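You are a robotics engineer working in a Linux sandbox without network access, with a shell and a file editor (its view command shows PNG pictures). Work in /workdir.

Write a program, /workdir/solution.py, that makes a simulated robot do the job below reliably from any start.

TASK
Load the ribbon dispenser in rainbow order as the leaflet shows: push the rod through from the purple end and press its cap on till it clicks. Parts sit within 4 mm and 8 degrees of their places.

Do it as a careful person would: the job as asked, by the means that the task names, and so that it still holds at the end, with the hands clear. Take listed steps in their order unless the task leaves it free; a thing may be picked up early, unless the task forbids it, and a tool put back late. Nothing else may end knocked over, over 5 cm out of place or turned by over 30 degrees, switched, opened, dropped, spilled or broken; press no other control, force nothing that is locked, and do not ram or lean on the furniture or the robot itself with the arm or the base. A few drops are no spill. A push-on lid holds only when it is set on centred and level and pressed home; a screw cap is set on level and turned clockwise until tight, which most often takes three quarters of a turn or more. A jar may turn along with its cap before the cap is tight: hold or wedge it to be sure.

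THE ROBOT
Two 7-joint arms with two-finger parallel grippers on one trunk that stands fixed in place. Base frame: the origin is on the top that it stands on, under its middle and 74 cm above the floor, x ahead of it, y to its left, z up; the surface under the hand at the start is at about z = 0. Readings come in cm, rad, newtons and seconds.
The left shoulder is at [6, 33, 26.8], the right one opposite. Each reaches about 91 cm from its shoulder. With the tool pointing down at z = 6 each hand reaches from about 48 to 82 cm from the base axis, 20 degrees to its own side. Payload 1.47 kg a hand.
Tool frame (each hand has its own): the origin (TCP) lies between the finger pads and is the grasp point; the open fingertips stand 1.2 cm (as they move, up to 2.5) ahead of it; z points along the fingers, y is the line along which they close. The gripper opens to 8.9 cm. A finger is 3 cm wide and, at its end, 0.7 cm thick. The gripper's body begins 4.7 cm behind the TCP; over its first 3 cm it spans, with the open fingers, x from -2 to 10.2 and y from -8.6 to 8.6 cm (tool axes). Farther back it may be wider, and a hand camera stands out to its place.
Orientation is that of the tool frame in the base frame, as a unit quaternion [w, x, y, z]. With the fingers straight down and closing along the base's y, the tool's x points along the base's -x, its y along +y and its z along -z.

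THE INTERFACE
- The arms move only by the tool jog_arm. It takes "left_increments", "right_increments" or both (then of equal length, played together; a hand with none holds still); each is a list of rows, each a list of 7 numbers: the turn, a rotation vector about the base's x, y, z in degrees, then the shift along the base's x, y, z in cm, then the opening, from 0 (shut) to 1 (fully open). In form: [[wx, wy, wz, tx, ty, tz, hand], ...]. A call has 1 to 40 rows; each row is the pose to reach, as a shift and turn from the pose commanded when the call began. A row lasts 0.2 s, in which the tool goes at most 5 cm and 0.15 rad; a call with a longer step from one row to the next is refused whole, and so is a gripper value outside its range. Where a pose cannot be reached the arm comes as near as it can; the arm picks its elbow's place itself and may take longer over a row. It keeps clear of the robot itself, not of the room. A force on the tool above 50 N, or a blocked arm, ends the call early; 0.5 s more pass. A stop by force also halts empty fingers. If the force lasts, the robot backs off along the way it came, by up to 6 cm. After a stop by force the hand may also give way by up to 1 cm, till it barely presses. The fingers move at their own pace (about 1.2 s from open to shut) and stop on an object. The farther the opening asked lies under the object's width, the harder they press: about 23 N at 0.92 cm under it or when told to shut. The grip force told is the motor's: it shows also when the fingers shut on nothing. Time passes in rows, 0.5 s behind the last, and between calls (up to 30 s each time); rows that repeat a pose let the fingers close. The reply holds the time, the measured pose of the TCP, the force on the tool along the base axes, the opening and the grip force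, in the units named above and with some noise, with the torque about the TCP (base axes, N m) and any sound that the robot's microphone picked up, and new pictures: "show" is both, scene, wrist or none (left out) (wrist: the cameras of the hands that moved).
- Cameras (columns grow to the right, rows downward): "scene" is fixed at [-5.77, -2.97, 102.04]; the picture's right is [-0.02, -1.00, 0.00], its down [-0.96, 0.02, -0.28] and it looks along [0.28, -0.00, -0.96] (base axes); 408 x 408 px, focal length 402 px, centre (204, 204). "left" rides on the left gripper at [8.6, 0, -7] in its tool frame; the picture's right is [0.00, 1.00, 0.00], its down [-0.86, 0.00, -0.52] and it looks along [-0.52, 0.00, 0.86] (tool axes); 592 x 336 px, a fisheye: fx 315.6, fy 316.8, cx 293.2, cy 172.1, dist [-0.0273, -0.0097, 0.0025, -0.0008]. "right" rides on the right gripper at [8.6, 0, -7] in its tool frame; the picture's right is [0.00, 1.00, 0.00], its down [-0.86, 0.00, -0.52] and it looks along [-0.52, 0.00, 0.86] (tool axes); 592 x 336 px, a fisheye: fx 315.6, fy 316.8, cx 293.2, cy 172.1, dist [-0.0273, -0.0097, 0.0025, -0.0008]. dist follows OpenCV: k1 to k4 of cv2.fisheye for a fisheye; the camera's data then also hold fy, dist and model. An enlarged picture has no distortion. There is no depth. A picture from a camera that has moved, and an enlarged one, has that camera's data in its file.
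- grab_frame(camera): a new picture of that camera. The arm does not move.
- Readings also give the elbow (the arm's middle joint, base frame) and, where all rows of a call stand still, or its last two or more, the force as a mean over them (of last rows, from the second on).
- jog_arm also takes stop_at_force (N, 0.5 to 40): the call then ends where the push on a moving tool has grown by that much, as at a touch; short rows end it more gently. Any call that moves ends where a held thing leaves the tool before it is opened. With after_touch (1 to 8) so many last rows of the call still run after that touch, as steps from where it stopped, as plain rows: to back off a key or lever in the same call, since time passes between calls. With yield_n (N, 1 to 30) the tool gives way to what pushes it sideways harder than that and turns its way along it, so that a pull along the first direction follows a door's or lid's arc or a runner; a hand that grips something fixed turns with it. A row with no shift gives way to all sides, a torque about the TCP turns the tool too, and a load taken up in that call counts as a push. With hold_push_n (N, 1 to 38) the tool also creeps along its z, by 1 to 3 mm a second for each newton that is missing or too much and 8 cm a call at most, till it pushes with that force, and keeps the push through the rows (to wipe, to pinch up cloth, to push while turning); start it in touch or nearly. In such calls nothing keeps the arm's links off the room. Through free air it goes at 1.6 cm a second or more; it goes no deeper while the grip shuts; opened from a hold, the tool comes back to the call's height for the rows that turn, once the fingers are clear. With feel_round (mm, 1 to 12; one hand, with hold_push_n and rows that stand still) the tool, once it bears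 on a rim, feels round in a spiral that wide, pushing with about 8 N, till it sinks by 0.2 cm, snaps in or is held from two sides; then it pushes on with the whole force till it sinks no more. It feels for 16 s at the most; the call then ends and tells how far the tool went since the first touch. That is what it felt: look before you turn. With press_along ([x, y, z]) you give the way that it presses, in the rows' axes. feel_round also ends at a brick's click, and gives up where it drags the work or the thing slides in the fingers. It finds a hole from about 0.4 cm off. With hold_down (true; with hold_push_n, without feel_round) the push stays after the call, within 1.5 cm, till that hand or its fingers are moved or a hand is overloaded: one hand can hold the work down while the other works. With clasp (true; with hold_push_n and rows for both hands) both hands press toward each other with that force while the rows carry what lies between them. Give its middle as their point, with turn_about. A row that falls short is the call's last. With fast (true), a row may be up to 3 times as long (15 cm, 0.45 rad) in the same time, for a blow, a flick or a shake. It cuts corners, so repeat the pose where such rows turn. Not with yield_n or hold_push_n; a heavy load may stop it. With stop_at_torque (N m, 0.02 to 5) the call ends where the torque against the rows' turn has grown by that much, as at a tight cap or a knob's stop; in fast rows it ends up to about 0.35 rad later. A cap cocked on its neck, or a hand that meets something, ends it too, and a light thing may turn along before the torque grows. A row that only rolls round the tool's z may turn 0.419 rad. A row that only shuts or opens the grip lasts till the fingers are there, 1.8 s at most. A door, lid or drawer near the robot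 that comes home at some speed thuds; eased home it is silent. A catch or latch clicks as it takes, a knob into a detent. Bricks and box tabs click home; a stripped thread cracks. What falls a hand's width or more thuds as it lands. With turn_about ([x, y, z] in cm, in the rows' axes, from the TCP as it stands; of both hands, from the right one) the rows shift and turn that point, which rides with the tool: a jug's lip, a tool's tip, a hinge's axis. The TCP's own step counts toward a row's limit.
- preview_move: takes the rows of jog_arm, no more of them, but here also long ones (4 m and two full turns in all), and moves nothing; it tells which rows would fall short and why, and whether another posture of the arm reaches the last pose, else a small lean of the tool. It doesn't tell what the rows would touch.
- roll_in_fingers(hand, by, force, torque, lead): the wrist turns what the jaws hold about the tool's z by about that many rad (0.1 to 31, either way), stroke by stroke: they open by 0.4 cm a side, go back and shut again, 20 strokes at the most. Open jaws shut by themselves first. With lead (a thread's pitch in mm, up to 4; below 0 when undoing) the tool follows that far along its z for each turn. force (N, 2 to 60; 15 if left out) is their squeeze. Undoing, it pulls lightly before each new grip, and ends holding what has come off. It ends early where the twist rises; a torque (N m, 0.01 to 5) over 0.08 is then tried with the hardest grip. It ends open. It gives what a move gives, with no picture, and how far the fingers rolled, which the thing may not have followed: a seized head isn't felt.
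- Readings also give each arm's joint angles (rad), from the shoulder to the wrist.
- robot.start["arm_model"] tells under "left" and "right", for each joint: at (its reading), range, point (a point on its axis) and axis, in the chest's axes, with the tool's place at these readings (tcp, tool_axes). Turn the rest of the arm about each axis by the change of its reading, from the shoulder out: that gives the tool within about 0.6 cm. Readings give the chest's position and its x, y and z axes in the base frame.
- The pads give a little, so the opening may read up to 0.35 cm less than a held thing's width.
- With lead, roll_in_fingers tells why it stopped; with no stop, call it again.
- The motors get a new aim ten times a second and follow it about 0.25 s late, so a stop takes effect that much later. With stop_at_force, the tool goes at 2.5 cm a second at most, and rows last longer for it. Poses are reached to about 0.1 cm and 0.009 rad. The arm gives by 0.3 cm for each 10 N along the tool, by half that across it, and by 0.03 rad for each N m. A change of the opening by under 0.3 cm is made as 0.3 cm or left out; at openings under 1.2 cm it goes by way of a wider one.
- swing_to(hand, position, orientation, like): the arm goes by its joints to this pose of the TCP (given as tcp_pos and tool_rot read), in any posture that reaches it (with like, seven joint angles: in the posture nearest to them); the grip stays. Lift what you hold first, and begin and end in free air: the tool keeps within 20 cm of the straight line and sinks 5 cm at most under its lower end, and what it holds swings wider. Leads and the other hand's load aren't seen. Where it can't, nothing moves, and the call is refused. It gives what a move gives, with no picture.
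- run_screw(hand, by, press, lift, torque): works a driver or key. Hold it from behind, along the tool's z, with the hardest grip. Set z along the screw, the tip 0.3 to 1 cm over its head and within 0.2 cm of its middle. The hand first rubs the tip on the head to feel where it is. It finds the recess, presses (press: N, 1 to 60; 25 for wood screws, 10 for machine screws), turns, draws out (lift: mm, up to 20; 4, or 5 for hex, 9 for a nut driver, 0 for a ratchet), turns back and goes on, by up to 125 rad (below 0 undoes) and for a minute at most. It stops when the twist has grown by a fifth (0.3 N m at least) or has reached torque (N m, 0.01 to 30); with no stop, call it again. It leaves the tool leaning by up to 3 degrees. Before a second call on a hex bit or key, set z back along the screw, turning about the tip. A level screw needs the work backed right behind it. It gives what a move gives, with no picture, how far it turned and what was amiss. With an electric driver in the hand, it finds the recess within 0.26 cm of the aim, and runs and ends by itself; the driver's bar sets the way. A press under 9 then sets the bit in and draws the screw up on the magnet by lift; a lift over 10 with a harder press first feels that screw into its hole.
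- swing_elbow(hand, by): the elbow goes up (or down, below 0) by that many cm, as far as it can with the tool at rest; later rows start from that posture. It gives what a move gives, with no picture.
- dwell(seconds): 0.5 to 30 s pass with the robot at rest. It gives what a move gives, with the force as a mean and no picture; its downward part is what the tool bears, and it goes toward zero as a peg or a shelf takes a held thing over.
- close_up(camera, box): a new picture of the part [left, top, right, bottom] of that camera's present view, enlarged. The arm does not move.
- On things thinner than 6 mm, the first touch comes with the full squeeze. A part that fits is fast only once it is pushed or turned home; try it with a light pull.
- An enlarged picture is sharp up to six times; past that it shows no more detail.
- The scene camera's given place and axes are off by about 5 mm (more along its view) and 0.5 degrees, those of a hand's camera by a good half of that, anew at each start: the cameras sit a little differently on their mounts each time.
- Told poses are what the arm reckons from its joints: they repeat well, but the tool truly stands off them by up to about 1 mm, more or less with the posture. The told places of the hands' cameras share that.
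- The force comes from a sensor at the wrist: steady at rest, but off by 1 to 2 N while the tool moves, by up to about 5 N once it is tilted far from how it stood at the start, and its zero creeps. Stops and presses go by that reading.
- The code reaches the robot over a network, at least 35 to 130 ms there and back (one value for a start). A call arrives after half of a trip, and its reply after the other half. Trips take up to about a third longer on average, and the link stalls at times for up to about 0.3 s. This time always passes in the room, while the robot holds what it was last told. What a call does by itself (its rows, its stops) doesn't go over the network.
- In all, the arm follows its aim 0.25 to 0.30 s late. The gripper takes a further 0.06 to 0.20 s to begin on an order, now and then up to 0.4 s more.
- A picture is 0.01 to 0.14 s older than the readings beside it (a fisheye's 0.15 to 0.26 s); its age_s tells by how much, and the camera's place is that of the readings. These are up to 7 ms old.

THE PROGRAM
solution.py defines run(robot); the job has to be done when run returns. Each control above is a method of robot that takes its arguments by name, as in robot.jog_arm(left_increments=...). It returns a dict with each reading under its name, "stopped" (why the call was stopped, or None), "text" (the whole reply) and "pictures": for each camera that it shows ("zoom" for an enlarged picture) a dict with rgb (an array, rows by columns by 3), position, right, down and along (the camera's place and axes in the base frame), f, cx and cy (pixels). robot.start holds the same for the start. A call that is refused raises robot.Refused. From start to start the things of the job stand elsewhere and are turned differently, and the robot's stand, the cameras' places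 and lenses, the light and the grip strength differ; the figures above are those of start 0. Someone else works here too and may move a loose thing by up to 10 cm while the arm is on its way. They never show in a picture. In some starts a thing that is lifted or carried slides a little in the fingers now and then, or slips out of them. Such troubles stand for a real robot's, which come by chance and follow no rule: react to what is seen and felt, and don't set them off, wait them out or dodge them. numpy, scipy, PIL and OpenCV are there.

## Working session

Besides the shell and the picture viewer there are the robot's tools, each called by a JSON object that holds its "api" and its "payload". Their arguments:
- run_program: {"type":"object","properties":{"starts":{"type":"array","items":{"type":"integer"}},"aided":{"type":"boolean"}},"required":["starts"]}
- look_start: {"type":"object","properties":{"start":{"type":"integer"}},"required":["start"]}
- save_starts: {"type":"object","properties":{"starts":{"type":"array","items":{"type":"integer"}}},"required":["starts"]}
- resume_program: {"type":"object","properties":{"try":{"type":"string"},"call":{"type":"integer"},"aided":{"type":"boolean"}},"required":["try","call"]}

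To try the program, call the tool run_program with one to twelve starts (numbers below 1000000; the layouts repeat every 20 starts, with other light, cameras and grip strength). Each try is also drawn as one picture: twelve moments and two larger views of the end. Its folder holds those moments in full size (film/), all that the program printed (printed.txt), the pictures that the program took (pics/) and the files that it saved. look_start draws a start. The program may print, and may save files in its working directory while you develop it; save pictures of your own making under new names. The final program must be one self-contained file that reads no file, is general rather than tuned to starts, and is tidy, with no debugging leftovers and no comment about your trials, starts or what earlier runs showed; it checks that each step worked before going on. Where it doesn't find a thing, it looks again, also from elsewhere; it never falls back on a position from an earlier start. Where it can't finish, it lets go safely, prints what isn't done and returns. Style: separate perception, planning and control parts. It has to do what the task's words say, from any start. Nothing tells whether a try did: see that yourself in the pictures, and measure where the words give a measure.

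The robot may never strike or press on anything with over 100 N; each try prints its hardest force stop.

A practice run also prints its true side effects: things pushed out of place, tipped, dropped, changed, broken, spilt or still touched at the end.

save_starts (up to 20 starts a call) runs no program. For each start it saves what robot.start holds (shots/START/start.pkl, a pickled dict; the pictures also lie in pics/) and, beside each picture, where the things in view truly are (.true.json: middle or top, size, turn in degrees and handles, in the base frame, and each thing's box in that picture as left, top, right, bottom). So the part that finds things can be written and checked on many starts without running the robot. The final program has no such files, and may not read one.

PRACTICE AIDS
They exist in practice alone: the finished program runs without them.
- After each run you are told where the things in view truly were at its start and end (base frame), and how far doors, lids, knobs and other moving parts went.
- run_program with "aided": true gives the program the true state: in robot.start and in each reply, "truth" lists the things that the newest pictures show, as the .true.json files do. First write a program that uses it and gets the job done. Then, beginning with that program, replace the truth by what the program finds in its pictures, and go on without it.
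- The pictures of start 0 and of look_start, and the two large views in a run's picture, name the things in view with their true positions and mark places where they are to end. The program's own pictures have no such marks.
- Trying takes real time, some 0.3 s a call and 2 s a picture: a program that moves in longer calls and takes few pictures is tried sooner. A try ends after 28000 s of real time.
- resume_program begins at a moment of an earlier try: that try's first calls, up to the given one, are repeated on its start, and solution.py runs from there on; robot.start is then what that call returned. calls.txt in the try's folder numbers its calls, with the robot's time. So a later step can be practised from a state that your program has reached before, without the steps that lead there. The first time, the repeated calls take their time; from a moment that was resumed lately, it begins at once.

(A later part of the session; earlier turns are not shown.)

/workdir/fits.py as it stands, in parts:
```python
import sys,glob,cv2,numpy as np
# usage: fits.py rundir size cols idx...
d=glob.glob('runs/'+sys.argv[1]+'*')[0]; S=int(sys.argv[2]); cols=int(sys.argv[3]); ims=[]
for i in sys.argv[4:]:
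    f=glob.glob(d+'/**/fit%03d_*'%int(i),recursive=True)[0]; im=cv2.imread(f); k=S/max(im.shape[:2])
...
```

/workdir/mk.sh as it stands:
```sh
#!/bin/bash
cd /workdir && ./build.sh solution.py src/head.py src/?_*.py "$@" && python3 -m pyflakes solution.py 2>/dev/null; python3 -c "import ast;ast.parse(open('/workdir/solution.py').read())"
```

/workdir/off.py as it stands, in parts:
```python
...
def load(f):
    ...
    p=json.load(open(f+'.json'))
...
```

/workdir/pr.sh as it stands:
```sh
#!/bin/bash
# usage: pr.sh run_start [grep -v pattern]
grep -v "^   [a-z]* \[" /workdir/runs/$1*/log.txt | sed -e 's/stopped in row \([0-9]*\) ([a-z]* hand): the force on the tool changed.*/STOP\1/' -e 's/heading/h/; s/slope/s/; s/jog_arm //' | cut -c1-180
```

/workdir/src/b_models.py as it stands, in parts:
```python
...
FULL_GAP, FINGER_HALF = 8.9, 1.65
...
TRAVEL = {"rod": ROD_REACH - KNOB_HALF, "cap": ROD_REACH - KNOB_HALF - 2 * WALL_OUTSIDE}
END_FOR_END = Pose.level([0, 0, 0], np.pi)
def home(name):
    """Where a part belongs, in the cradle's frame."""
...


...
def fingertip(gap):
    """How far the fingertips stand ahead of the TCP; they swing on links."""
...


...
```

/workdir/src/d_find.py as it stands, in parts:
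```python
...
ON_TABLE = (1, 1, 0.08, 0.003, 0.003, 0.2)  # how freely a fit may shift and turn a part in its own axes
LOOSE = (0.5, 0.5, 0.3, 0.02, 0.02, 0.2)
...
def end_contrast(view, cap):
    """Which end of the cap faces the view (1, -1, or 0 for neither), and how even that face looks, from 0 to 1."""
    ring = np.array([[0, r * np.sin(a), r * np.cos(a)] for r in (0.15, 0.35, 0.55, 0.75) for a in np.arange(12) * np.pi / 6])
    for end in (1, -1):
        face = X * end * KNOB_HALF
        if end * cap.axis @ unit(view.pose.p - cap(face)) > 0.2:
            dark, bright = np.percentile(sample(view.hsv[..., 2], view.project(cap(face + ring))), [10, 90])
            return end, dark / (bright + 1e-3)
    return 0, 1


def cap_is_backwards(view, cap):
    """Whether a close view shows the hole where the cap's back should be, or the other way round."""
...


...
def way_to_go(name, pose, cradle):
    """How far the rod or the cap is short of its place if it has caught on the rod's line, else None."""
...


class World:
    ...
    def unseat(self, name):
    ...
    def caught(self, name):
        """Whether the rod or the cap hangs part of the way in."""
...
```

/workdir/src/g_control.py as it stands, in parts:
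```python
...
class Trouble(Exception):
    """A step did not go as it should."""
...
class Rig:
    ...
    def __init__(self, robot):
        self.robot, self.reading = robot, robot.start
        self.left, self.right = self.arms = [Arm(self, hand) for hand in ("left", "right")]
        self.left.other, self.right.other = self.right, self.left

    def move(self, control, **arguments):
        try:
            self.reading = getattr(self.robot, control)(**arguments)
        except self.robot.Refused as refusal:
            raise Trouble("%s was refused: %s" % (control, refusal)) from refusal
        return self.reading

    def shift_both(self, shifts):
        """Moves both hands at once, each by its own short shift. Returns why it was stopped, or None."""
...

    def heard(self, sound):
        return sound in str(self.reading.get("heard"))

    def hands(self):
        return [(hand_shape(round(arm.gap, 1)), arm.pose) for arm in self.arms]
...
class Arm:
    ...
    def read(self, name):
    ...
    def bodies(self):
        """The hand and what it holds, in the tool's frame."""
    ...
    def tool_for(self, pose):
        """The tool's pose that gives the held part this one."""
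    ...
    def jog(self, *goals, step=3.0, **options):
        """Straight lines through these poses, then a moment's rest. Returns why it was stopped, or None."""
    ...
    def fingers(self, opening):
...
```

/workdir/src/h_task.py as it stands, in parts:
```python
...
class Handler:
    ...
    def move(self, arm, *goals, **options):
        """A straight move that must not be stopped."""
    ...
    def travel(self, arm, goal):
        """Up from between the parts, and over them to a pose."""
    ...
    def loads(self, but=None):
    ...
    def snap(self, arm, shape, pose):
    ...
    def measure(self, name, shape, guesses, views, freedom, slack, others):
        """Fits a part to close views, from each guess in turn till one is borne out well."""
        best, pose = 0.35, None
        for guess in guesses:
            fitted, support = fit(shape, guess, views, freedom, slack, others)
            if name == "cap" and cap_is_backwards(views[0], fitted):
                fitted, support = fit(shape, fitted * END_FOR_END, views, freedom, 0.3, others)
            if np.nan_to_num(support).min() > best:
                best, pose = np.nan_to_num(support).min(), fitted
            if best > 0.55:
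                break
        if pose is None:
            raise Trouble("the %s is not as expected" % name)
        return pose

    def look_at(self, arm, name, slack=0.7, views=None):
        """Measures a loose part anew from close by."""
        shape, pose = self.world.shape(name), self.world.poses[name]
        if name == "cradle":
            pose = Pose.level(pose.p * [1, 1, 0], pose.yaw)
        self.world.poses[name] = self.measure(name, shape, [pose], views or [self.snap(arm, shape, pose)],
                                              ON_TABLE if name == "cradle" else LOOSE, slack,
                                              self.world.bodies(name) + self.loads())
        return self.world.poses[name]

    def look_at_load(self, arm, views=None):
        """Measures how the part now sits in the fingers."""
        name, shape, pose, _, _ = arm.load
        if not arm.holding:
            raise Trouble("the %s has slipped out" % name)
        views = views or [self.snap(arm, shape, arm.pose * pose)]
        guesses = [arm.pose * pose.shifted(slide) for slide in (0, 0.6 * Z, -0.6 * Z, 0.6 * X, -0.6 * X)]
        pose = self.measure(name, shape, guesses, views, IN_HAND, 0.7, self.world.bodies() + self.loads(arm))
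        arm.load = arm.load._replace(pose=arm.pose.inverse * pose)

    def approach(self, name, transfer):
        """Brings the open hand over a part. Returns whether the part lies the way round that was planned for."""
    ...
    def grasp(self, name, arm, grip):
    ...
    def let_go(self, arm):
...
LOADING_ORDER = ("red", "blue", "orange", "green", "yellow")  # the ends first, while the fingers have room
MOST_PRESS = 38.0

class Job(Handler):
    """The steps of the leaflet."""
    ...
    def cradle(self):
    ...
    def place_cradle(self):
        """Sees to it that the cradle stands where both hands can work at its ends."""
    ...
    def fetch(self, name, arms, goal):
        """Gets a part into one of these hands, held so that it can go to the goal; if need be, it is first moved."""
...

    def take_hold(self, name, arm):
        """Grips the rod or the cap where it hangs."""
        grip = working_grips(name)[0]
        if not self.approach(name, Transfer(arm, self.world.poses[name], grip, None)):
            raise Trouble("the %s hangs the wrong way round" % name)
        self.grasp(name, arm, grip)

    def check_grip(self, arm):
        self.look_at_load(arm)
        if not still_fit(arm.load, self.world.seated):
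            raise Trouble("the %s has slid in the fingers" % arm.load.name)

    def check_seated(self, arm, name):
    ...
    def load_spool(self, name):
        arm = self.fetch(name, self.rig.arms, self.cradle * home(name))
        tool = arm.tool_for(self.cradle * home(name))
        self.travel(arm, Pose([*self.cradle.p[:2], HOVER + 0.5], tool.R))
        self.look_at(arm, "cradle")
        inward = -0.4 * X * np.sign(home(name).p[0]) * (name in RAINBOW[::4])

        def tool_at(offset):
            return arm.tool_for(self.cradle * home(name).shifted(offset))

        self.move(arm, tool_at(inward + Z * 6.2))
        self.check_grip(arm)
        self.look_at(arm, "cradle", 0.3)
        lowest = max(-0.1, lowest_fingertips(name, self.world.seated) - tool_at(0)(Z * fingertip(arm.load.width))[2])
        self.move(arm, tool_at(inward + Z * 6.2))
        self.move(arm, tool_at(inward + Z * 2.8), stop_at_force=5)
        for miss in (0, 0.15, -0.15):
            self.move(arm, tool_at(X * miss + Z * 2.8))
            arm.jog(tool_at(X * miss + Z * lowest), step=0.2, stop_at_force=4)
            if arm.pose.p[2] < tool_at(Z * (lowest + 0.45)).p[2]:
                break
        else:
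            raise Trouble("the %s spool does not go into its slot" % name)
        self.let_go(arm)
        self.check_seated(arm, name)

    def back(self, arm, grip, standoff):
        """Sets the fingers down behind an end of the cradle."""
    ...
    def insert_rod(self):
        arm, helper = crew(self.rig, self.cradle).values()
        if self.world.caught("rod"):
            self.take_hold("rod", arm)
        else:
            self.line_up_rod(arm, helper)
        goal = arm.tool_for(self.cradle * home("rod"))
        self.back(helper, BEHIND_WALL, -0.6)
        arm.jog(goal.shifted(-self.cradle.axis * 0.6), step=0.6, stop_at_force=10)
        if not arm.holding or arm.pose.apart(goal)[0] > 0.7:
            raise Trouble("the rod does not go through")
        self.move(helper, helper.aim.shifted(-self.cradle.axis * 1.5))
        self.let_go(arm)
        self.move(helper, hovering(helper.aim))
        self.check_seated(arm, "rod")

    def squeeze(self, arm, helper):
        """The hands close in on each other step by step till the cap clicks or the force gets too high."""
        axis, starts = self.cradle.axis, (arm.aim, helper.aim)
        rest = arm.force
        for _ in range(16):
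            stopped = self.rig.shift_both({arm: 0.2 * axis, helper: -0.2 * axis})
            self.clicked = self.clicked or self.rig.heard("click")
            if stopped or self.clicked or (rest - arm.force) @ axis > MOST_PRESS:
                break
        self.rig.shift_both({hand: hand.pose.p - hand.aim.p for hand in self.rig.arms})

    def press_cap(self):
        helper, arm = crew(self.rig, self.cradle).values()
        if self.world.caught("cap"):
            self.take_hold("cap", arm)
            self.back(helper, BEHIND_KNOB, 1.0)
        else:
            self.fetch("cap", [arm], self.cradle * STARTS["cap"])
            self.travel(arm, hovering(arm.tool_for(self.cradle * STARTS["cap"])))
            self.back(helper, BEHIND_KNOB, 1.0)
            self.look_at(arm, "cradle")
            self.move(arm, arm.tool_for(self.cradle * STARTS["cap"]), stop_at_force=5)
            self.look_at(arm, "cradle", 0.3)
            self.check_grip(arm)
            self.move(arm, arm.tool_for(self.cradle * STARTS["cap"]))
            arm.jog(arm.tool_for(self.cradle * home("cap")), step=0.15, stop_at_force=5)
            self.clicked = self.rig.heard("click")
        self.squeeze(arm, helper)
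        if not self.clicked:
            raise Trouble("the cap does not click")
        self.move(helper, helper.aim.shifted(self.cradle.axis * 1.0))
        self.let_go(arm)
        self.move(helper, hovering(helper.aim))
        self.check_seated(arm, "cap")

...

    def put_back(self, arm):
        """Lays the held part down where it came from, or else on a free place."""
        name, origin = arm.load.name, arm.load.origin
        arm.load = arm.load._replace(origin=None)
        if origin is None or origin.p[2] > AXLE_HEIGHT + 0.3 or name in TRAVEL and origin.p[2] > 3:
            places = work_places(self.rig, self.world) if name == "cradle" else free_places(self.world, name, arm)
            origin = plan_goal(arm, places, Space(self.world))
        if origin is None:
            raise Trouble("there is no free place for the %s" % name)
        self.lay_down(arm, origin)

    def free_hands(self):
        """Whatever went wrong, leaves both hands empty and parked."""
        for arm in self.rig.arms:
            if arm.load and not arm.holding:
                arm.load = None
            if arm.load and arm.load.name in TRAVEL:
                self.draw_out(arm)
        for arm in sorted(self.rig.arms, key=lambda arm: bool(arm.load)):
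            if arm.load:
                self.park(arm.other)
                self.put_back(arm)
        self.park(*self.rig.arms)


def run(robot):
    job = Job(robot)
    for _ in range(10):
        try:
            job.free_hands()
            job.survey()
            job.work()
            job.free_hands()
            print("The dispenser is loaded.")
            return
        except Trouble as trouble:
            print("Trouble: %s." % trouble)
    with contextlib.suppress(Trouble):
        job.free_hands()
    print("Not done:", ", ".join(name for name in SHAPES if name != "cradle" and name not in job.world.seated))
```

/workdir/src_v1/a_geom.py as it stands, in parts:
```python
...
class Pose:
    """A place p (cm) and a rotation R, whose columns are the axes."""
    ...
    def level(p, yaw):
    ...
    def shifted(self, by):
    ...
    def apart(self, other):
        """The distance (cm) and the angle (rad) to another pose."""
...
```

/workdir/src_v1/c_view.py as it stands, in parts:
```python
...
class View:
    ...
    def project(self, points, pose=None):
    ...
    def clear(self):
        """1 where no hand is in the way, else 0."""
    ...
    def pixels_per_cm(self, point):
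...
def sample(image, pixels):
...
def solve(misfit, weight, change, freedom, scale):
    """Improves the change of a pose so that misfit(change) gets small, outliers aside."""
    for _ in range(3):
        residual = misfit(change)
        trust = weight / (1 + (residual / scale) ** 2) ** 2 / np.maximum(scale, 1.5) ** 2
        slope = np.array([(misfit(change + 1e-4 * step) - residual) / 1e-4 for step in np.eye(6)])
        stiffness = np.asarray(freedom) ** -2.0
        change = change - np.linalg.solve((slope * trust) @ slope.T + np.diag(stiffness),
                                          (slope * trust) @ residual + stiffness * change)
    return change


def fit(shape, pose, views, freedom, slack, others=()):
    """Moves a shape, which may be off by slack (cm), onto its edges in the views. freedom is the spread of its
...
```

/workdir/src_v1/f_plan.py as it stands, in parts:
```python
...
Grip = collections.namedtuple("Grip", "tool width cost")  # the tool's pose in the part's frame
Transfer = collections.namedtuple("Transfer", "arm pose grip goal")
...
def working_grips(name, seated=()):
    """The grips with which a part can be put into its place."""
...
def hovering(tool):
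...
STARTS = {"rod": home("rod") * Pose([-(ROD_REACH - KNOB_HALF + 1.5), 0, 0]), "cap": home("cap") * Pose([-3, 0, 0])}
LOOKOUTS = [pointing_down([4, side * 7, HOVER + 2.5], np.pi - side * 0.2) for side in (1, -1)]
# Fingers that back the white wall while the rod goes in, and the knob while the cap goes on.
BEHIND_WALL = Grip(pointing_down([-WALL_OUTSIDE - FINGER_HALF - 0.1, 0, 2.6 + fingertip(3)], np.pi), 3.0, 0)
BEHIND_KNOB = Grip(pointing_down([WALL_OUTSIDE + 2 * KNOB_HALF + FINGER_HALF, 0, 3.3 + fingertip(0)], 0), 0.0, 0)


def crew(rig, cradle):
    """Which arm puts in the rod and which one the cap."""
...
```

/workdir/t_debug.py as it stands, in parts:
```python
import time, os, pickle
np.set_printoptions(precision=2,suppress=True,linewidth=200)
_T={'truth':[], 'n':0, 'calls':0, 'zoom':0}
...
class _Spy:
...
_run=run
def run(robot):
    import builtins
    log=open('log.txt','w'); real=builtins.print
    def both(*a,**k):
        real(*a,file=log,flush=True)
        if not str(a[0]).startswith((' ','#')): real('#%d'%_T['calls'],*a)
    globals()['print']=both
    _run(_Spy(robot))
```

```bash
cd /workdir; ./pr.sh 016_start3 | head -90
```

```text
#34 cpu9 survey 6
  seated ('red', 'orange', 'yellow', 'green', 'blue', 'rod') missing []
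#34 cpu43 place_cradle 
#34 cpu73 approach cradle right c0.0 -> [28.00 -22.00 0.00] h 90.0 s 0.0
  fit000 #38 cradle [37.95 -20.31 -0.01] h 74.7 s 0.4 moved [ 0.13  0.15 -0.01] sup [0.64] err [-0.07  0.14 -0.01] -0.3
  fit001 #40 cradle [37.96 -20.30 -0.00] h 74.7 s -0.1 moved [ 0.01 -0.01 -0.  ] sup [0.64] err [-0.03  0.13 -0.  ] -0.3
   #42 t679 right p[ 37.93 -20.26   3.61] f[-0.2  0.3  0.4] gap 7.57  
  fit002 #46 cradle [37.79 -20.29 8.84] h 74.7 s 0.6 moved [0.01 0.12 0.  ] sup [0.5] err [-0.05  0.11 -0.06] -0.3
  fit003 #46 cradle [37.78 -20.33 8.84] h 74.8 s -0.1 moved [-0.03  0.11  0.6 ] sup [0.53] err [-0.05  0.1  -0.06] -0.2
  fit004 #46 cradle [37.79 -20.30 8.86] h 74.7 s 0.4 moved [-0.01  0.11 -0.58] sup [0.48] err [-0.05  0.1  -0.04] -0.3
  fit005 #46 cradle [37.94 -20.09 9.08] h 75.4 s -2.2 moved [-0.36  0.02  0.24] sup [0.23] err [0.32 0.01 0.19] 0.4
  fit006 #46 cradle [37.75 -20.45 8.84] h 74.7 s -0.2 moved [ 0.44  0.11 -0.  ] sup [0.48] err [-0.18  0.11 -0.06] -0.3
#46 cpu78 lay_down right 
   #47 t689 swing_to right p[ 30.08 -21.48  13.08] f[-0.7  0.3  0. ] gap 4.76 stopped (right hand): the held thing left the tool; the commanded pose is now th {'heard': 'thud'}
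Trouble: the right hand was stopped on its way (stopped (right hand): the held thing left the tool; the commanded pose is now the measured one).
#73 cpu87 survey 6
  seated ('red', 'orange', 'yellow', 'green', 'blue', 'rod') missing []
#73 cpu120 place_cradle 
#73 cpu147 approach cradle right c0.0 -> [28.00 -24.00 0.00] h 90.0 s 0.0
  fit007 #77 cradle [33.49 -20.98 -0.08] h 82.1 s 0.5 moved [ 0.12  0.14 -0.08] sup [0.66] err [-0.02  0.11 -0.08] 0.1
  fit008 #79 cradle [33.50 -21.03 -0.05] h 82.1 s -0.1 moved [-0.05 -0.01 -0.05] sup [0.65] err [-0.04  0.1  -0.05] 0.1
   #81 t770 right p[ 33.5  -20.98   3.52] f[-0.4  0.2  0.6] gap 7.59  
   #84 t775 right p[ 33.49 -21.05  11.15] f[-0.5  0.2  0.5] gap 4.81 stopped in row 5 (right hand): the held thing left the tool; the commanded pose  
Trouble: the right hand did not get to its goal (stopped in row 5 (right hand): the held thing left the tool; the commanded pose is now the measured one).
#111 cpu156 survey 6
  seated ('red', 'orange', 'yellow', 'green', 'blue', 'rod') missing []
#111 cpu192 place_cradle 
#111 cpu209 approach cradle right c0.0 -> [28.00 -24.00 0.00] h 90.0 s 0.0
  fit009 #115 cradle [33.48 -21.10 -0.05] h 82.3 s 0.1 moved [ 0.1   0.11 -0.05] sup [0.7] err [-0.02  0.11 -0.05] 0.3
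  fit010 #117 cradle [33.49 -21.11 -0.02] h 82.3 s 0.1 moved [-0.01 -0.01 -0.02] sup [0.71] err [-0.03  0.11 -0.02] 0.3
   #119 t856 right p[ 33.53 -21.1    3.61] f[-0.2  0.2  0.5] gap 7.59  
  fit011 #123 cradle [33.37 -21.16 8.92] h 82.4 s -0.2 moved [-0.03  0.07  0.09] sup [0.6] err [-0.07  0.13  0.02] 0.4
#123 cpu211 lay_down right 
  fit012 #126 cradle [27.96 -24.01 8.94] h 89.6 s 0.2 moved [-0.01  0.03  0.  ] sup [0.59] err [-0.03  0.14  0.04] -0.4
   #127 t870 right p[ 28.06 -23.97   4.38] f[-0.3  0.3 -4.5] gap 6.00  
   #128 t873 right p[ 28.12 -23.96   3.7 ] f[-0.3  0.3 -4.5] gap 6.00 STOP10
#128 cpu213 let_go right
  fit013 #131 cradle [27.99 -23.94 -0.06] h 90.0 s 0.1 moved [ 0.06  0.01 -0.06] sup [0.7] err [ 0.05  0.21 -0.06] 0.0
#131 cpu214 press_cap 
#131 cpu214 approach cap right c0.0 -> [28.00 -35.50 4.13] h 90.0 s 0.1
  fit014 #135 cap [24.45 13.19 1.10] h 102.3 s 0.6 moved [ 0.01 -0.06  0.09] sup [0.57] err [-0.12 -0.02 -0.1 ] -179.7 end -1 0.44
  fit015 #135 cap [24.43 13.25 1.17] h -77.7 s -0.1 moved [-0.06 -0.    0.07] sup [0.71] err [ 0.06  0.02 -0.03] 0.3 end 1 0.45
#135 cpu216 approach cap right c0.0 -> [28.00 -35.50 4.13] h 90.0 s 0.1
  fit016 #139 cap [24.27 13.35 1.17] h -77.7 s -0.2 moved [-0.13 -0.14  0.  ] sup [0.82] err [-0.08 -0.12 -0.03] 0.3 end -1 0.85
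  fit017 #141 cap [24.32 13.31 1.17] h -77.6 s -0.2 moved [0.05 0.04 0.  ] sup [0.83] err [-0.03 -0.07 -0.03] 0.4 end -1 0.84
   #143 t900 right p[24.2  13.95  2.94] f[-0.2  0.2  0.8] gap 3.96  
  fit018 #147 cap [24.22 13.26 10.70] h -77.5 s -0.2 moved [ 0.   -0.12 -0.02] sup [0.63] err [ 0.02 -0.09 -0.1 ] 89.5 end -1 0.87
  fit019 #153 cradle [28.15 -23.93 -0.18] h 90.2 s -0.1 moved [ 0.01 -0.16 -0.18] sup [0.75] err [ 0.07  0.05 -0.17] 0.2
   #155 t921 left p[ 28.07 -11.4    5.57] f[-0.6  0.1  0.4] gap 0.00  
   #156 t923 left p[ 28.07 -12.43   5.61] f[-0.6  0.5  0.2] gap 0.00  
  fit020 #157 cradle [28.16 -24.07 -0.00] h 90.0 s -0.1 moved [-0.13 -0.01 -0.  ] sup [0.85] err [-0.07  0.04 -0.  ] 0.0
   #158 t927 right p[ 28.05 -36.26   5.99] f[-0.4  0.1  0.8] gap 2.39  
  fit021 #159 cradle [27.97 -23.98 -0.01] h 91.5 s -0.0 moved [ 0.09  0.19 -0.01] sup [nan] err [ 0.02  0.23 -0.01] 1.5
Trouble: the cradle is not as expected.
#159 cpu220 draw_out right
#162 cpu220 put_back right
#162 cpu220 lay_down right 
  fit022 #166 cap [24.34 13.26 10.76] h -77.8 s 2.3 moved [-0.   -0.02  0.1 ] sup [0.59] err [ 0.02 -0.07 -0.04] -0.8 end -1 0.88
   #167 t946 right p[24.34 13.85  3.76] f[-0.4  0.   0.6] gap 2.39  
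   #168 t948 right p[24.37 13.89  2.9 ] f[-0.3  0.1  0.9] gap 2.39 STOP10
#168 cpu221 let_go right
  fit023 #171 cap [24.37 13.34 1.15] h -77.8 s -0.2 moved [-0.02  0.05 -0.03] sup [0.78] err [-0.07 -0.12 -0.05] 0.2 end -1 0.84
#197 cpu228 survey 6
  seated ('red', 'orange', 'yellow', 'green', 'blue', 'rod') missing []
#197 cpu258 place_cradle 
#197 cpu258 press_cap 
#197 cpu258 approach cap right c0.0 -> [28.17 -35.61 4.15] h 90.1 s -0.1
  fit024 #201 cap [24.35 13.33 1.13] h -77.8 s -0.2 moved [-0.08 -0.09  0.12] sup [0.83] err [-0.06 -0.14 -0.07] 0.2 end -1 0.84
  fit025 #203 cap [24.38 13.31 1.21] h -77.8 s -0.3 moved [0.02 0.02 0.08] sup [0.83] err [-0.04 -0.12  0.01] 0.2 end -1 0.81
   #205 t1031 right p[24.22 13.92  3.02] f[-0.3  0.   0.7] gap 4.05  
  fit026 #209 cap [24.22 13.22 10.73] h -77.4 s -0.0 moved [ 0.05 -0.16 -0.01] sup [0.61] err [-0.04 -0.07  0.03] -71.4 end -1 0.88
  fit027 #215 cradle [28.11 -23.92 -0.17] h 90.1 s -0.1 moved [ 0.15  0.04 -0.17] sup [0.73] err [ 0.09  0.09 -0.17] 0.1
   #217 t1053 left p[ 28.09 -11.39   5.54] f[0.  0.2 0.3] gap 0.00  
   #218 t1055 left p[ 28.13 -12.42   5.52] f[-0.2  0.   0.2] gap 0.00  
  fit028 #219 cradle [28.17 -24.09 0.02] h 90.1 s -0.0 moved [-0.17 -0.05  0.02] sup [0.8] err [-0.09  0.03  0.02] 0.1
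   #220 t1059 right p[ 27.98 -36.3    6.04] f[-0.3  0.1  0.5] gap 2.39  
  fit029 #221 cradle [27.99 -23.97 -0.05] h 91.4 s 0.0 moved [ 0.12  0.18 -0.05] sup [nan] err [ 0.04  0.21 -0.05] 1.4
Trouble: the cradle is not as expected.
#221 cpu262 draw_out right
#224 cpu262 put_back right
#224 cpu262 lay_down right 
  fit030 #228 cap [24.18 14.37 10.85] h -78.3 s -0.5 moved [-1.1   0.05  0.11] sup [0.8] err [ 0.   -0.12 -0.05] 126.7 end -1 0.96
   #229 t1076 right p[24.62 12.86  3.73] f[-0.4  0.1  0.7] gap 2.39  
   #230 t1079 right p[24.64 12.9   2.86] f[-0.3 -0.1  1.2] gap 2.39 STOP12
#230 cpu263 let_go right
  fit031 #233 cap [24.39 13.30 1.13] h -77.8 s -0.1 moved [ 0.02  0.01 -0.08] sup [0.75] err [-0.02 -0.11 -0.07] 0.2 end -1 0.84
#259 cpu269 survey 6
  seated ('red', 'orange', 'yellow', 'green', 'blue', 'rod') missing []
#259 cpu305 place_cradle 
#259 cpu305 press_cap 
```

```bash
cd /workdir; python3 fits.py 016_start3 440 3 20 21 18
```

```text
(no output)
```

View /workdir/v/m.png

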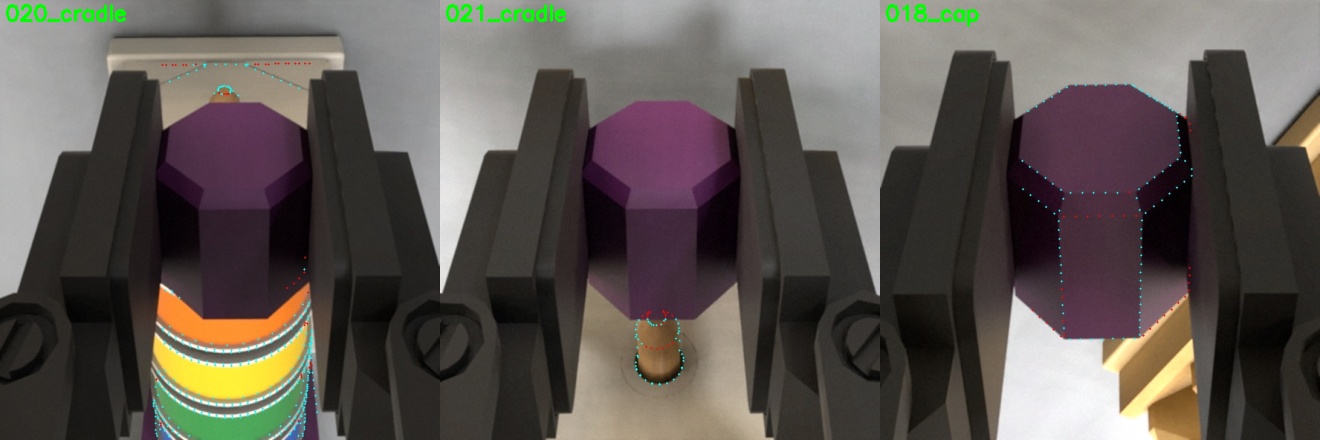

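```bash
cd /workdir; cat > ed.py <<'E'
def sub(f,a,b,c=1):
    f='/workdir/'+f; s=open(f).read(); assert a in s,(f,a); open(f,'w').write(s.replace(a,b,c))
def between(f,a,b,new):
    f='/workdir/'+f; s=open(f).read(); i=s.index(a); j=s.index(b,i) if b else len(s); open(f,'w').write(s[:i]+new+s[j:])
E
python3 - <<'E'
from ed import *
sub('src/h_task.py','''            self.look_at(arm, "cradle", 0.3)
            self.check_grip(arm)
            self.move(arm, arm.tool_for(self.cradle * STARTS["cap"]))''','''            self.check_grip(arm)
            self.move(arm, arm.tool_for(self.cradle * STARTS["cap"]))''')
sub('src/h_task.py','''hovering(arm.tool_for(self.cradle * STARTS["cap"])))
            self.back(helper, BEHIND_KNOB, 1.0)
            self.look_at(arm, "cradle")
''','''hovering(arm.tool_for(self.cradle * home("cap"))))
            self.back(helper, BEHIND_KNOB, 1.0)
            self.look_at(arm, "cradle")
            self.move(arm, hovering(arm.tool_for(self.cradle * STARTS["cap"])))
''')
sub('src/d_find.py','''            dark, bright = np.percentile(sample(view.hsv[..., 2], view.project(cap(face + ring))), [10, 90])''','''            light = cv2.GaussianBlur(view.hsv[..., 2], (0, 0), 0.04 * view.pixels_per_cm(cap.p))
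            dark, bright = np.percentile(sample(light, view.project(cap(face + ring))), [10, 90])''')
sub('t_debug.py',"    _run(_Spy(robot))","""    if RESUMED:
        Job.place_cradle=lambda self: None
    _run(_Spy(robot))""")
sub('t_debug.py',"    log=open(","    RESUMED='left' not in robot.start.get('pictures',{}) and os.path.exists('/workdir/STAY')\n    log=open(")
sub('t_debug.py',"RESUMED='left' not in robot.start.get('pictures',{}) and os.path.exists('/workdir/STAY')","RESUMED=STAY and robot.start['time']>1")
sub('t_debug.py',"import time, os, pickle","import time, os, pickle\nSTAY=True")
sub('src/h_task.py',"range(10):","range(3):")
E
./mk.sh t_debug.py
```

```text
(no output)
```

{"api": "resume_program", "payload": {"try": "015_start3", "call": 335, "aided": true}}

```text
start 3: the program ran to its end; ended at 900 s after 144 calls; force stops 0; side effects: none; picture: runs/017_start3/film.png
truly, at the start (base frame, cm): dispenser cradle middle [36.7, -25.4, 2.9], turned -141.0 degrees; red ribbon spool middle [33.6, 1.8, 4.2], turned -17.0 degrees; orange ribbon spool middle [38.1, 16.7, 4.2], turned -17.0 degrees; yellow ribbon spool middle [32.1, -3.2, 4.2], turned -17.0 degrees; green ribbon spool middle [36.6, 11.7, 4.2], turned -17.0 degrees; blue ribbon spool middle [35.1, 6.8, 4.2], turned -17.0 degrees; wooden rod middle [14.6, -0.6, 2.0], turned 93.0 degrees; purple end cap middle [24.4, 13.3, 1.2], turned 102.0 degrees; spool rest middle [35.1, 6.8, 1.8], turned -107.0 degrees; leaflet middle [60.4, 2.1, 13.3], turned -95.0 degrees; letter a block middle [43.5, -43.8, 1.4], turned -87.0 degrees; thumb nut middle [29.0, -43.5, 0.6], turned 0.0 degrees; letter o block middle [43.9, -49.0, 1.4], turned -94.0 degrees; rod rest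 middle [14.6, -1.0, 1.1], turned -87.0 degrees; letter k block middle [43.5, -54.2, 1.4], turned -90.0 degrees
truly, at the end (base frame, cm): dispenser cradle middle [17.2, 16.1, 2.9], turned 178.0 degrees; red ribbon spool middle [22.3, 15.9, 4.2], turned -92.0 degrees; orange ribbon spool middle [19.7, 16.0, 4.2], turned 87.0 degrees; yellow ribbon spool middle [17.1, 16.1, 4.2], turned -92.0 degrees; green ribbon spool middle [14.5, 16.2, 4.2], turned -92.0 degrees; blue ribbon spool middle [11.9, 16.3, 4.2], turned -92.0 degrees; wooden rod middle [16.1, 16.1, 4.1], turned -92.0 degrees; purple end cap middle [25.9, -9.9, 1.2], turned -90.0 degrees; letter a block middle [43.5, -43.8, 1.4], turned -87.0 degrees; letter o block middle [43.9, -49.0, 1.4], turned -94.0 degrees; letter k block middle [43.5, -54.2, 1.4], turned -90.0 degrees; thumb nut middle [29.0, -43.5, 0.6], turned 0.0 degrees; spool rest middle [35.3, 15.2, 1.8], turned -119.0 degrees; leaflet middle [60.9, -62.0, 13.3], turned -90.0 degrees; stamp mount middle [33.5, -62.0, 2.0], turned -90.0 degrees; leaflet middle [60.4, 2.1, 13.3], turned -95.0 degrees
#77 Trouble: the cap does not click.
#85 Trouble: the cap did not come down as it should.
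#134 Trouble: the left hand has no free way.
#144 Not done: cap
```

```bash
cd /workdir; ./pr.sh 017_start3 | head -60
```

```text
#34 cpu12 survey 6
  seated ('red', 'orange', 'yellow', 'green', 'blue', 'rod') missing []
#34 cpu53 press_cap 
#34 cpu54 approach cap right c0.0 -> [35.04 -31.60 4.14] h 74.7 s -0.0
  fit000 #38 cap [24.49 13.22 1.11] h 102.4 s 1.8 moved [ 0.   -0.07  0.12] sup [0.58] err [-0.1  -0.07 -0.09] -179.6 end -1 0.52
  fit001 #38 cap [24.48 13.27 1.18] h -77.6 s -0.2 moved [-0.05 -0.    0.07] sup [0.71] err [ 0.04  0.07 -0.02] 0.4 end 1 0.51
#38 cpu56 approach cap right c0.0 -> [35.04 -31.60 4.14] h 74.7 s -0.0
  fit002 #42 cap [24.28 13.33 1.14] h -77.6 s -0.2 moved [-0.1  -0.18 -0.04] sup [0.81] err [-0.06 -0.11 -0.06] 0.4 end -1 0.85
  fit003 #44 cap [24.27 13.31 1.20] h -77.6 s -0.2 moved [ 0.02 -0.02  0.06] sup [0.85] err [-0.04 -0.13 -0.  ] 0.4 end -1 0.85
   #46 t687 right p[24.13 13.96  3.  ] f[-0.3  0.5  0.6] gap 3.96  
  fit004 #50 cap [24.13 13.26 10.70] h -77.8 s -0.1 moved [ 0.01 -0.17 -0.02] sup [0.59] err [ 0.03 -0.08 -0.  ] -87.8 end -1 0.88
  fit005 #56 cradle [38.10 -20.29 -0.05] h 74.8 s -0.0 moved [ 0.17  0.04 -0.05] sup [0.87] err [ 0.01  0.   -0.05] -0.2
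   #58 t710 left p[41.39 -8.22  5.67] f[-0.6 -0.3  0.4] gap 0.00  
   #59 t712 left p[41.14 -9.2   5.71] f[-0.2  0.1  0.1] gap 0.00  
  fit006 #60 cradle [38.07 -20.47 -0.00] h 74.8 s -0.3 moved [-0.18 -0.02 -0.  ] sup [0.82] err [-0.16 -0.02 -0.  ] -0.2
   #62 t717 right p[ 34.72 -32.2    6.06] f[-0.5  0.5  0.7] gap 2.39  
  fit007 #63 cap [34.91 -31.57 4.26] h 75.1 s -0.2 moved [-0.02  0.15  0.01] sup [0.87] err [-0.07 -0.03 -0.04] -93.9 end -1 0.88
   #65 t723 right p[ 35.62 -29.34   6.09] f[-0.3  0.3  0.3] gap 2.39  
   #66 both [41.19 -9.19  5.73] f[-0.1  4.1  1.5] [ 35.56 -29.26   6.  ] f[-1.5 -3.1  0.7]  
   #67 both [41.22 -9.21  5.74] f[-0.1  6.8  2.2] [ 35.56 -29.24   5.99] f[-2.8 -6.6  0.7]  
   #68 both [41.25 -9.2   5.74] f[0.5 9.3 2.9] [ 35.54 -29.21   5.99] f[ -3.6 -12.9   1.8]  
   #69 both [41.27 -9.21  5.69] f[ 0.8 12.2  3.7] [ 35.55 -29.12   5.99] f[ -4.9 -16.3   2.8] {'heard': 'snap'} 
   #70 both [41.28 -9.22  5.7 ] f[ 0.3 15.7  5.5] [ 35.56 -29.11   5.98] f[ -6.3 -20.7   4.2]  
   #71 both [41.35 -9.2   5.69] f[ 1.4 18.3  6.3] [ 35.5  -28.96   5.92] f[ -6.5 -24.4   4.2]  
   #72 both [41.4  -9.24  5.66] f[ 1.1 20.6  7.2] [ 35.62 -28.66   5.86] f[ -5.7 -20.8   2.4]  
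   #73 both [41.42 -9.26  5.67] f[ 1.1 24.4  8.9] [ 35.62 -28.66   5.86] f[ -6.6 -23.1   2.3]  
   #74 both [41.44 -9.27  5.67] f[ 0.1 28.4 10.7] [ 35.61 -28.56   5.84] f[ -6.6 -28.4   2.7]  
   #75 both [41.46 -9.28  5.68] f[ 0.9 31.  11.6] [ 35.61 -28.55   5.84] f[ -8.2 -32.    4. ]  
   #76 both [41.49 -9.28  5.67] f[ 0.1 35.1 13. ] [ 35.57 -28.51   5.84] f[ -9.4 -37.7   5.2]  
   #77 both [41.5  -9.25  5.67] f[-0.8  0.9  0.3] [ 35.58 -28.57   5.79] f[ 0.8 -1.2 -0.1]  
Trouble: the cap does not click.
#77 cpu60 draw_out right
#80 cpu61 put_back right
#80 cpu61 lay_down right 
  fit008 #84 cap [24.10 13.39 11.03] h -78.0 s -8.7 moved [-0.12 -0.12  0.3 ] sup [0.33] err [ 0.08 -0.12  0.04] 179.0 end -1 0.87
  fit009 #84 cap [24.17 13.41 9.97] h -78.2 s -12.9 moved [-0.12 -0.04 -0.16] sup [0.18] err [ 0.31 -0.04 -0.98] 178.8 end -1 0.59
  fit010 #84 cap [24.16 13.32 9.97] h 103.3 s 13.2 moved [-0.08  0.03  0.02] sup [0.16] err [-0.39  0.08 -0.96] 0.3 end 1 0.62
  fit011 #84 cap [24.10 13.41 11.05] h -77.9 s -8.5 moved [-0.14 -0.12 -0.28] sup [0.33] err [ 0.06 -0.12  0.06] 179.1 end -1 0.87
  fit012 #84 cap [23.90 14.42 10.75] h -79.1 s -4.5 moved [-0.56 -0.1   0.02] sup [0.23] err [-0.93 -0.12 -0.33] 177.9 end -1 0.65
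  fit013 #84 cap [23.92 14.14 10.58] h 102.1 s -3.4 moved [-0.29  0.03 -0.14] sup [0.36] err [ 0.71  0.13 -0.37] -0.9 end 1 0.66
  fit014 #84 cap [24.10 13.38 11.01] h -78.1 s -8.8 moved [-0.71 -0.12  0.28] sup [0.32] err [ 0.09 -0.12  0.03] 178.9 end -1 0.87
   #85 t758 right p[24.12 13.55  5.89] f[ 0.3 -0.2 -1.6] gap 2.44 STOP27
Trouble: the cap did not come down as it should.
#85 cpu63 draw_out right
#85 cpu63 put_back right
#85 cpu67 lay_down right 
  fit015 #89 cap [25.95 -9.99 10.90] h 90.2 s -3.1 moved [0.01 0.   0.37] sup [0.02] err [0.71 0.15 0.04] -171.8 end 1 0.53
  fit016 #89 cap [25.87 -9.84 9.53] h 90.1 s 4.1 moved [ 0.13  0.08 -0.41] sup [0.11] err [ 0.76  0.22 -1.43] -171.9 end 1 0.94
  fit017 #89 cap [25.87 -9.75 9.52] h -89.7 s -3.8 moved [-0.09 -0.01 -0.02] sup [0.11] err [-0.86 -0.23 -1.44] 8.3 end -1 0.95
  fit018 #89 cap [25.95 -10.72 10.94] h 90.1 s -0.5 moved [-0.68  0.   -0.19] sup [0.46] err [-0.02  0.15  0.04] -171.9 end 1 0.89
  fit019 #89 cap [25.94 -10.69 10.87] h -89.8 s 1.0 moved [-0.03 -0.01 -0.07] sup [0.61] err [-0.01 -0.16 -0.03] 8.2 end -1 0.90
   #90 t778 right p[ 25.86 -10.28   3.57] f[-0.4  0.4  0.6] gap 2.39  
   #91 t781 right p[ 25.85 -10.27   2.78] f[-0.3  0.2  1.4] gap 2.39 STOP12
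#91 cpu69 let_go right
  fit020 #94 cap [25.90 -10.02 1.13] h 89.9 s -0.3 moved [-0.02  0.1  -0.07] sup [0.74] err [-0.12 -0.1  -0.07] -0.1 end -1 0.87
#120 cpu76 survey 6
  seated ('red', 'orange', 'yellow', 'green', 'blue', 'rod') missing []
#120 cpu115 press_cap 
#120 cpu116 approach cap right c0.0 -> [28.61 15.50 4.04] h 177.5 s 0.0
  fit021 #124 cap [25.90 -9.99 1.12] h 89.9 s -0.2 moved [ 0.02 -0.02  0.05] sup [0.8] err [-0.09 -0.1  -0.08] -0.1 end -1 0.88
```

View /workdir/runs/017_start3/film.png

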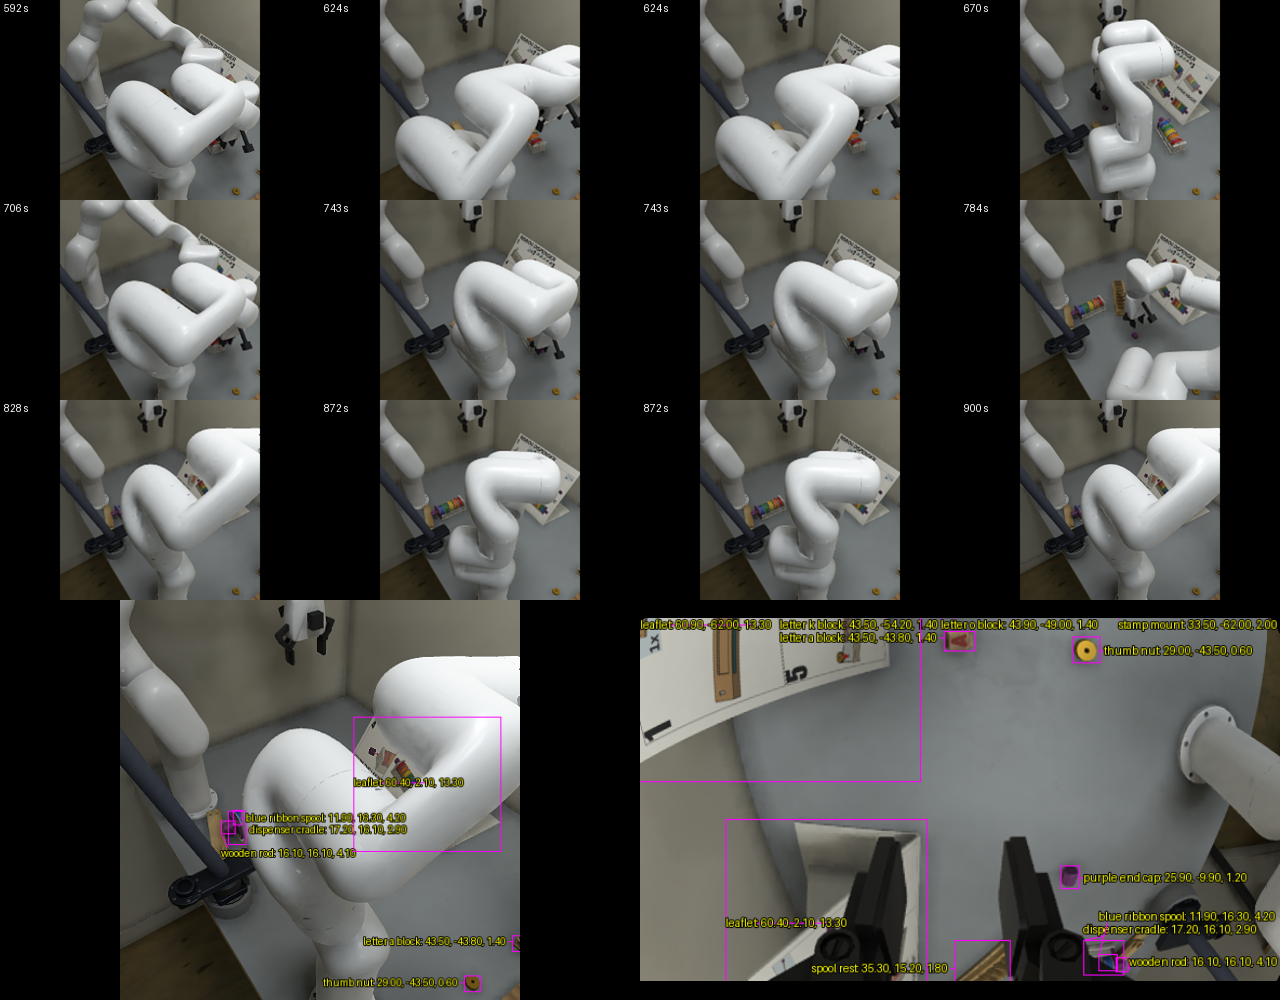

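```bash
cd /workdir; python3 fits.py 017_start3 400 3 7 8 19; cat runs/017_start3/printed.txt; grep -i -n "snap\|heard" runs/017_start3/calls.txt | head
```

```text
#77 Trouble: the cap does not click.
#85 Trouble: the cap did not come down as it should.
#134 Trouble: the left hand has no free way.
#144 Not done: cap
```

View /workdir/v/m.png

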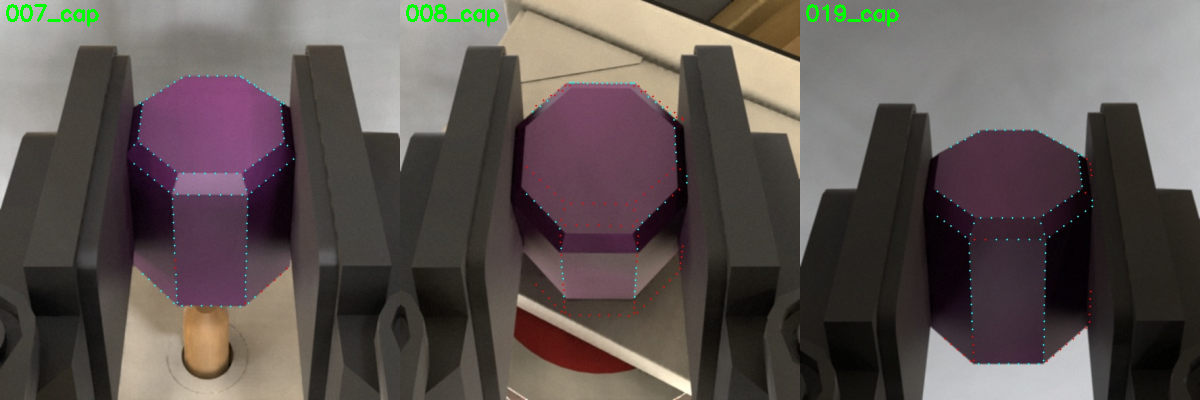

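```bash
cd /workdir; python3 - <<'E'
from ed import *
sub('src/g_control.py','''    def heard(self, sound):
        return sound in str(self.reading.get("heard"))

''','')
sub('src/g_control.py','''        self.robot, self.reading = robot, robot.start
''','''        self.robot, self.reading, self.sounds = robot, robot.start, ""
''')
sub('src/g_control.py','''from refusal
        return self.reading''','''from refusal
        self.sounds += str(self.reading.get("heard") or "")
        return self.reading''')
sub('src/h_task.py','''            if name == "cap" and cap_is_backwards(views[0], fitted):
                fitted, support = fit(shape, fitted * END_FOR_END, views, freedom, 0.3, others)
''','')
between('src/h_task.py','    def look_at(self','    def look_at_load','''    def look_at(self, arm, name, slack=0.7, views=None):
        """Measures a loose part anew from close by."""
        shape, pose = self.world.shape(name), self.world.poses[name]
        if name == "cradle":
            pose = Pose.level(pose.p * [1, 1, 0], pose.yaw)
        views, others = views or [self.snap(arm, shape, pose)], self.world.bodies(name) + self.loads()
        pose = self.measure(name, shape, [pose], views, ON_TABLE if name == "cradle" else LOOSE, slack, others)
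        if name == "cap" and cap_is_backwards(views[0], pose):
            pose = self.measure(name, shape, [pose * END_FOR_END], views, LOOSE, 0.3, others)
        self.world.poses[name] = pose
        return pose

''')
between('src/h_task.py','    def take_hold','    def check_grip','')
sub('src/h_task.py','''            self.take_hold("rod", arm)
''','''            self.approach("rod", Transfer(arm, self.world.poses["rod"], working_grips("rod")[0], None))
            self.grasp("rod", arm, working_grips("rod")[0])
''')
between('src/h_task.py','    def squeeze','    def put_back','''    def squeeze(self, arm, helper, most):
        """The hands close in on cap and knob step by step till the cap clicks or the force is reached; then they
        ease off, and the one behind the knob stands clear."""
        axis, unloaded = self.cradle.axis, arm.force
        for _ in range(20):
            if "snap" in self.rig.sounds or "click" in self.rig.sounds:
                self.clicked = True
                break
            if (unloaded - arm.force) @ axis > most or self.rig.shift_both({arm: 0.15 * axis, helper: -0.15 * axis}):
                break
        self.rig.shift_both({hand: hand.pose.p - hand.aim.p for hand in self.rig.arms})
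        self.move(helper, helper.aim.shifted(axis))

    def put_cap_on(self, arm, helper):
        self.fetch("cap", [arm], self.cradle * STARTS["cap"])
        self.travel(arm, hovering(arm.tool_for(self.cradle * home("cap"))))
        self.back(helper, BEHIND_KNOB, 1.0)
        self.look_at(arm, "cradle")
        self.move(arm, hovering(arm.tool_for(self.cradle * STARTS["cap"])))
        self.move(arm, arm.tool_for(self.cradle * STARTS["cap"]), stop_at_force=5)
        self.check_grip(arm)
        self.move(arm, arm.tool_for(self.cradle * STARTS["cap"]))
        goal, self.rig.sounds = arm.tool_for(self.cradle * home("cap")), ""
        arm.jog(goal, step=0.15, stop_at_force=5)
        if not arm.holding or arm.pose.apart(goal)[0] > 0.8:
            self.move(arm, arm.tool_for(self.cradle * STARTS["cap"]))
            raise Trouble("the cap does not go onto the rod")
        try:
            self.squeeze(arm, helper, HELD_PRESS)
        finally:
            self.let_go(arm)

    def push_cap_home(self, arm, helper):
        """Presses with the shut fingers behind the cap, which bears more than a grip does."""
        self.back(helper, BEHIND_KNOB, 1.0)
        self.back(arm, BEHIND_CAP, -2.0)
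        self.rig.sounds = ""
        self.squeeze(arm, helper, FIRM_PRESS)
        self.move(arm, arm.aim.shifted(-self.cradle.axis))
        self.move(arm, hovering(arm.aim))
        arm.fingers(FULL_GAP)

    def press_cap(self):
        helper, arm = crew(self.rig, self.cradle).values()
        if not self.world.caught("cap"):
            self.put_cap_on(arm, helper)
        if not self.clicked:
            self.push_cap_home(arm, helper)
        self.move(helper, hovering(helper.aim))
        helper.fingers(FULL_GAP)
        if not self.clicked:
            raise Trouble("the cap does not click")
        self.check_seated(arm, "cap")
        self.world.unseat("rod")
        self.check_seated(helper, "rod")

    def work(self):
        if "cap" in self.world.seated and not self.clicked:
            self.world.unseat("cap")
        if "cap" not in self.world.seated:
            self.clicked = False
            self.place_cradle()
        for name in LOADING_ORDER:
            if name not in self.world.seated:
                self.load_spool(name)
        if "rod" not in self.world.seated:
            self.insert_rod()
        if "cap" not in self.world.seated:
            self.press_cap()

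    def draw_out(self, arm):
        """Takes the held rod back out of the cradle; if it holds fast, it is let go there."""
        short = way_to_go("rod", arm.pose * arm.load.pose, self.cradle)
        if short is not None:
            goal = arm.aim.shifted(self.cradle.axis * (TRAVEL["rod"] - short + 1.5))
            if short < 8 or arm.jog(goal, step=0.6, stop_at_force=10):
                self.let_go(arm)

''')
sub('src/h_task.py','''            if arm.load and arm.load.name in TRAVEL:''','''            if arm.load and arm.load.name == "rod":''')
sub('src/h_task.py','MOST_PRESS = 38.0','HELD_PRESS, FIRM_PRESS = 20.0, 36.0  # N on the cap: through the grip, and through the shut fingers')
sub('src/f_plan.py','''# Fingers that back the white wall while the rod goes in, and the knob while the cap goes on.''','''# Fingers that back the white wall while the rod goes in, back the knob while the cap goes on, or push the cap.''')
sub('src/f_plan.py','''0], 0), 0.0, 0)
''' if False else '''fingertip(0)], 0), 0.0, 0)
''','''fingertip(0)], 0), 0.0, 0)
BEHIND_CAP = Grip(END_FOR_END * BEHIND_KNOB.tool, 0.0, 0)
''')
E
./mk.sh t_debug.py
```

```text
(no output)
```

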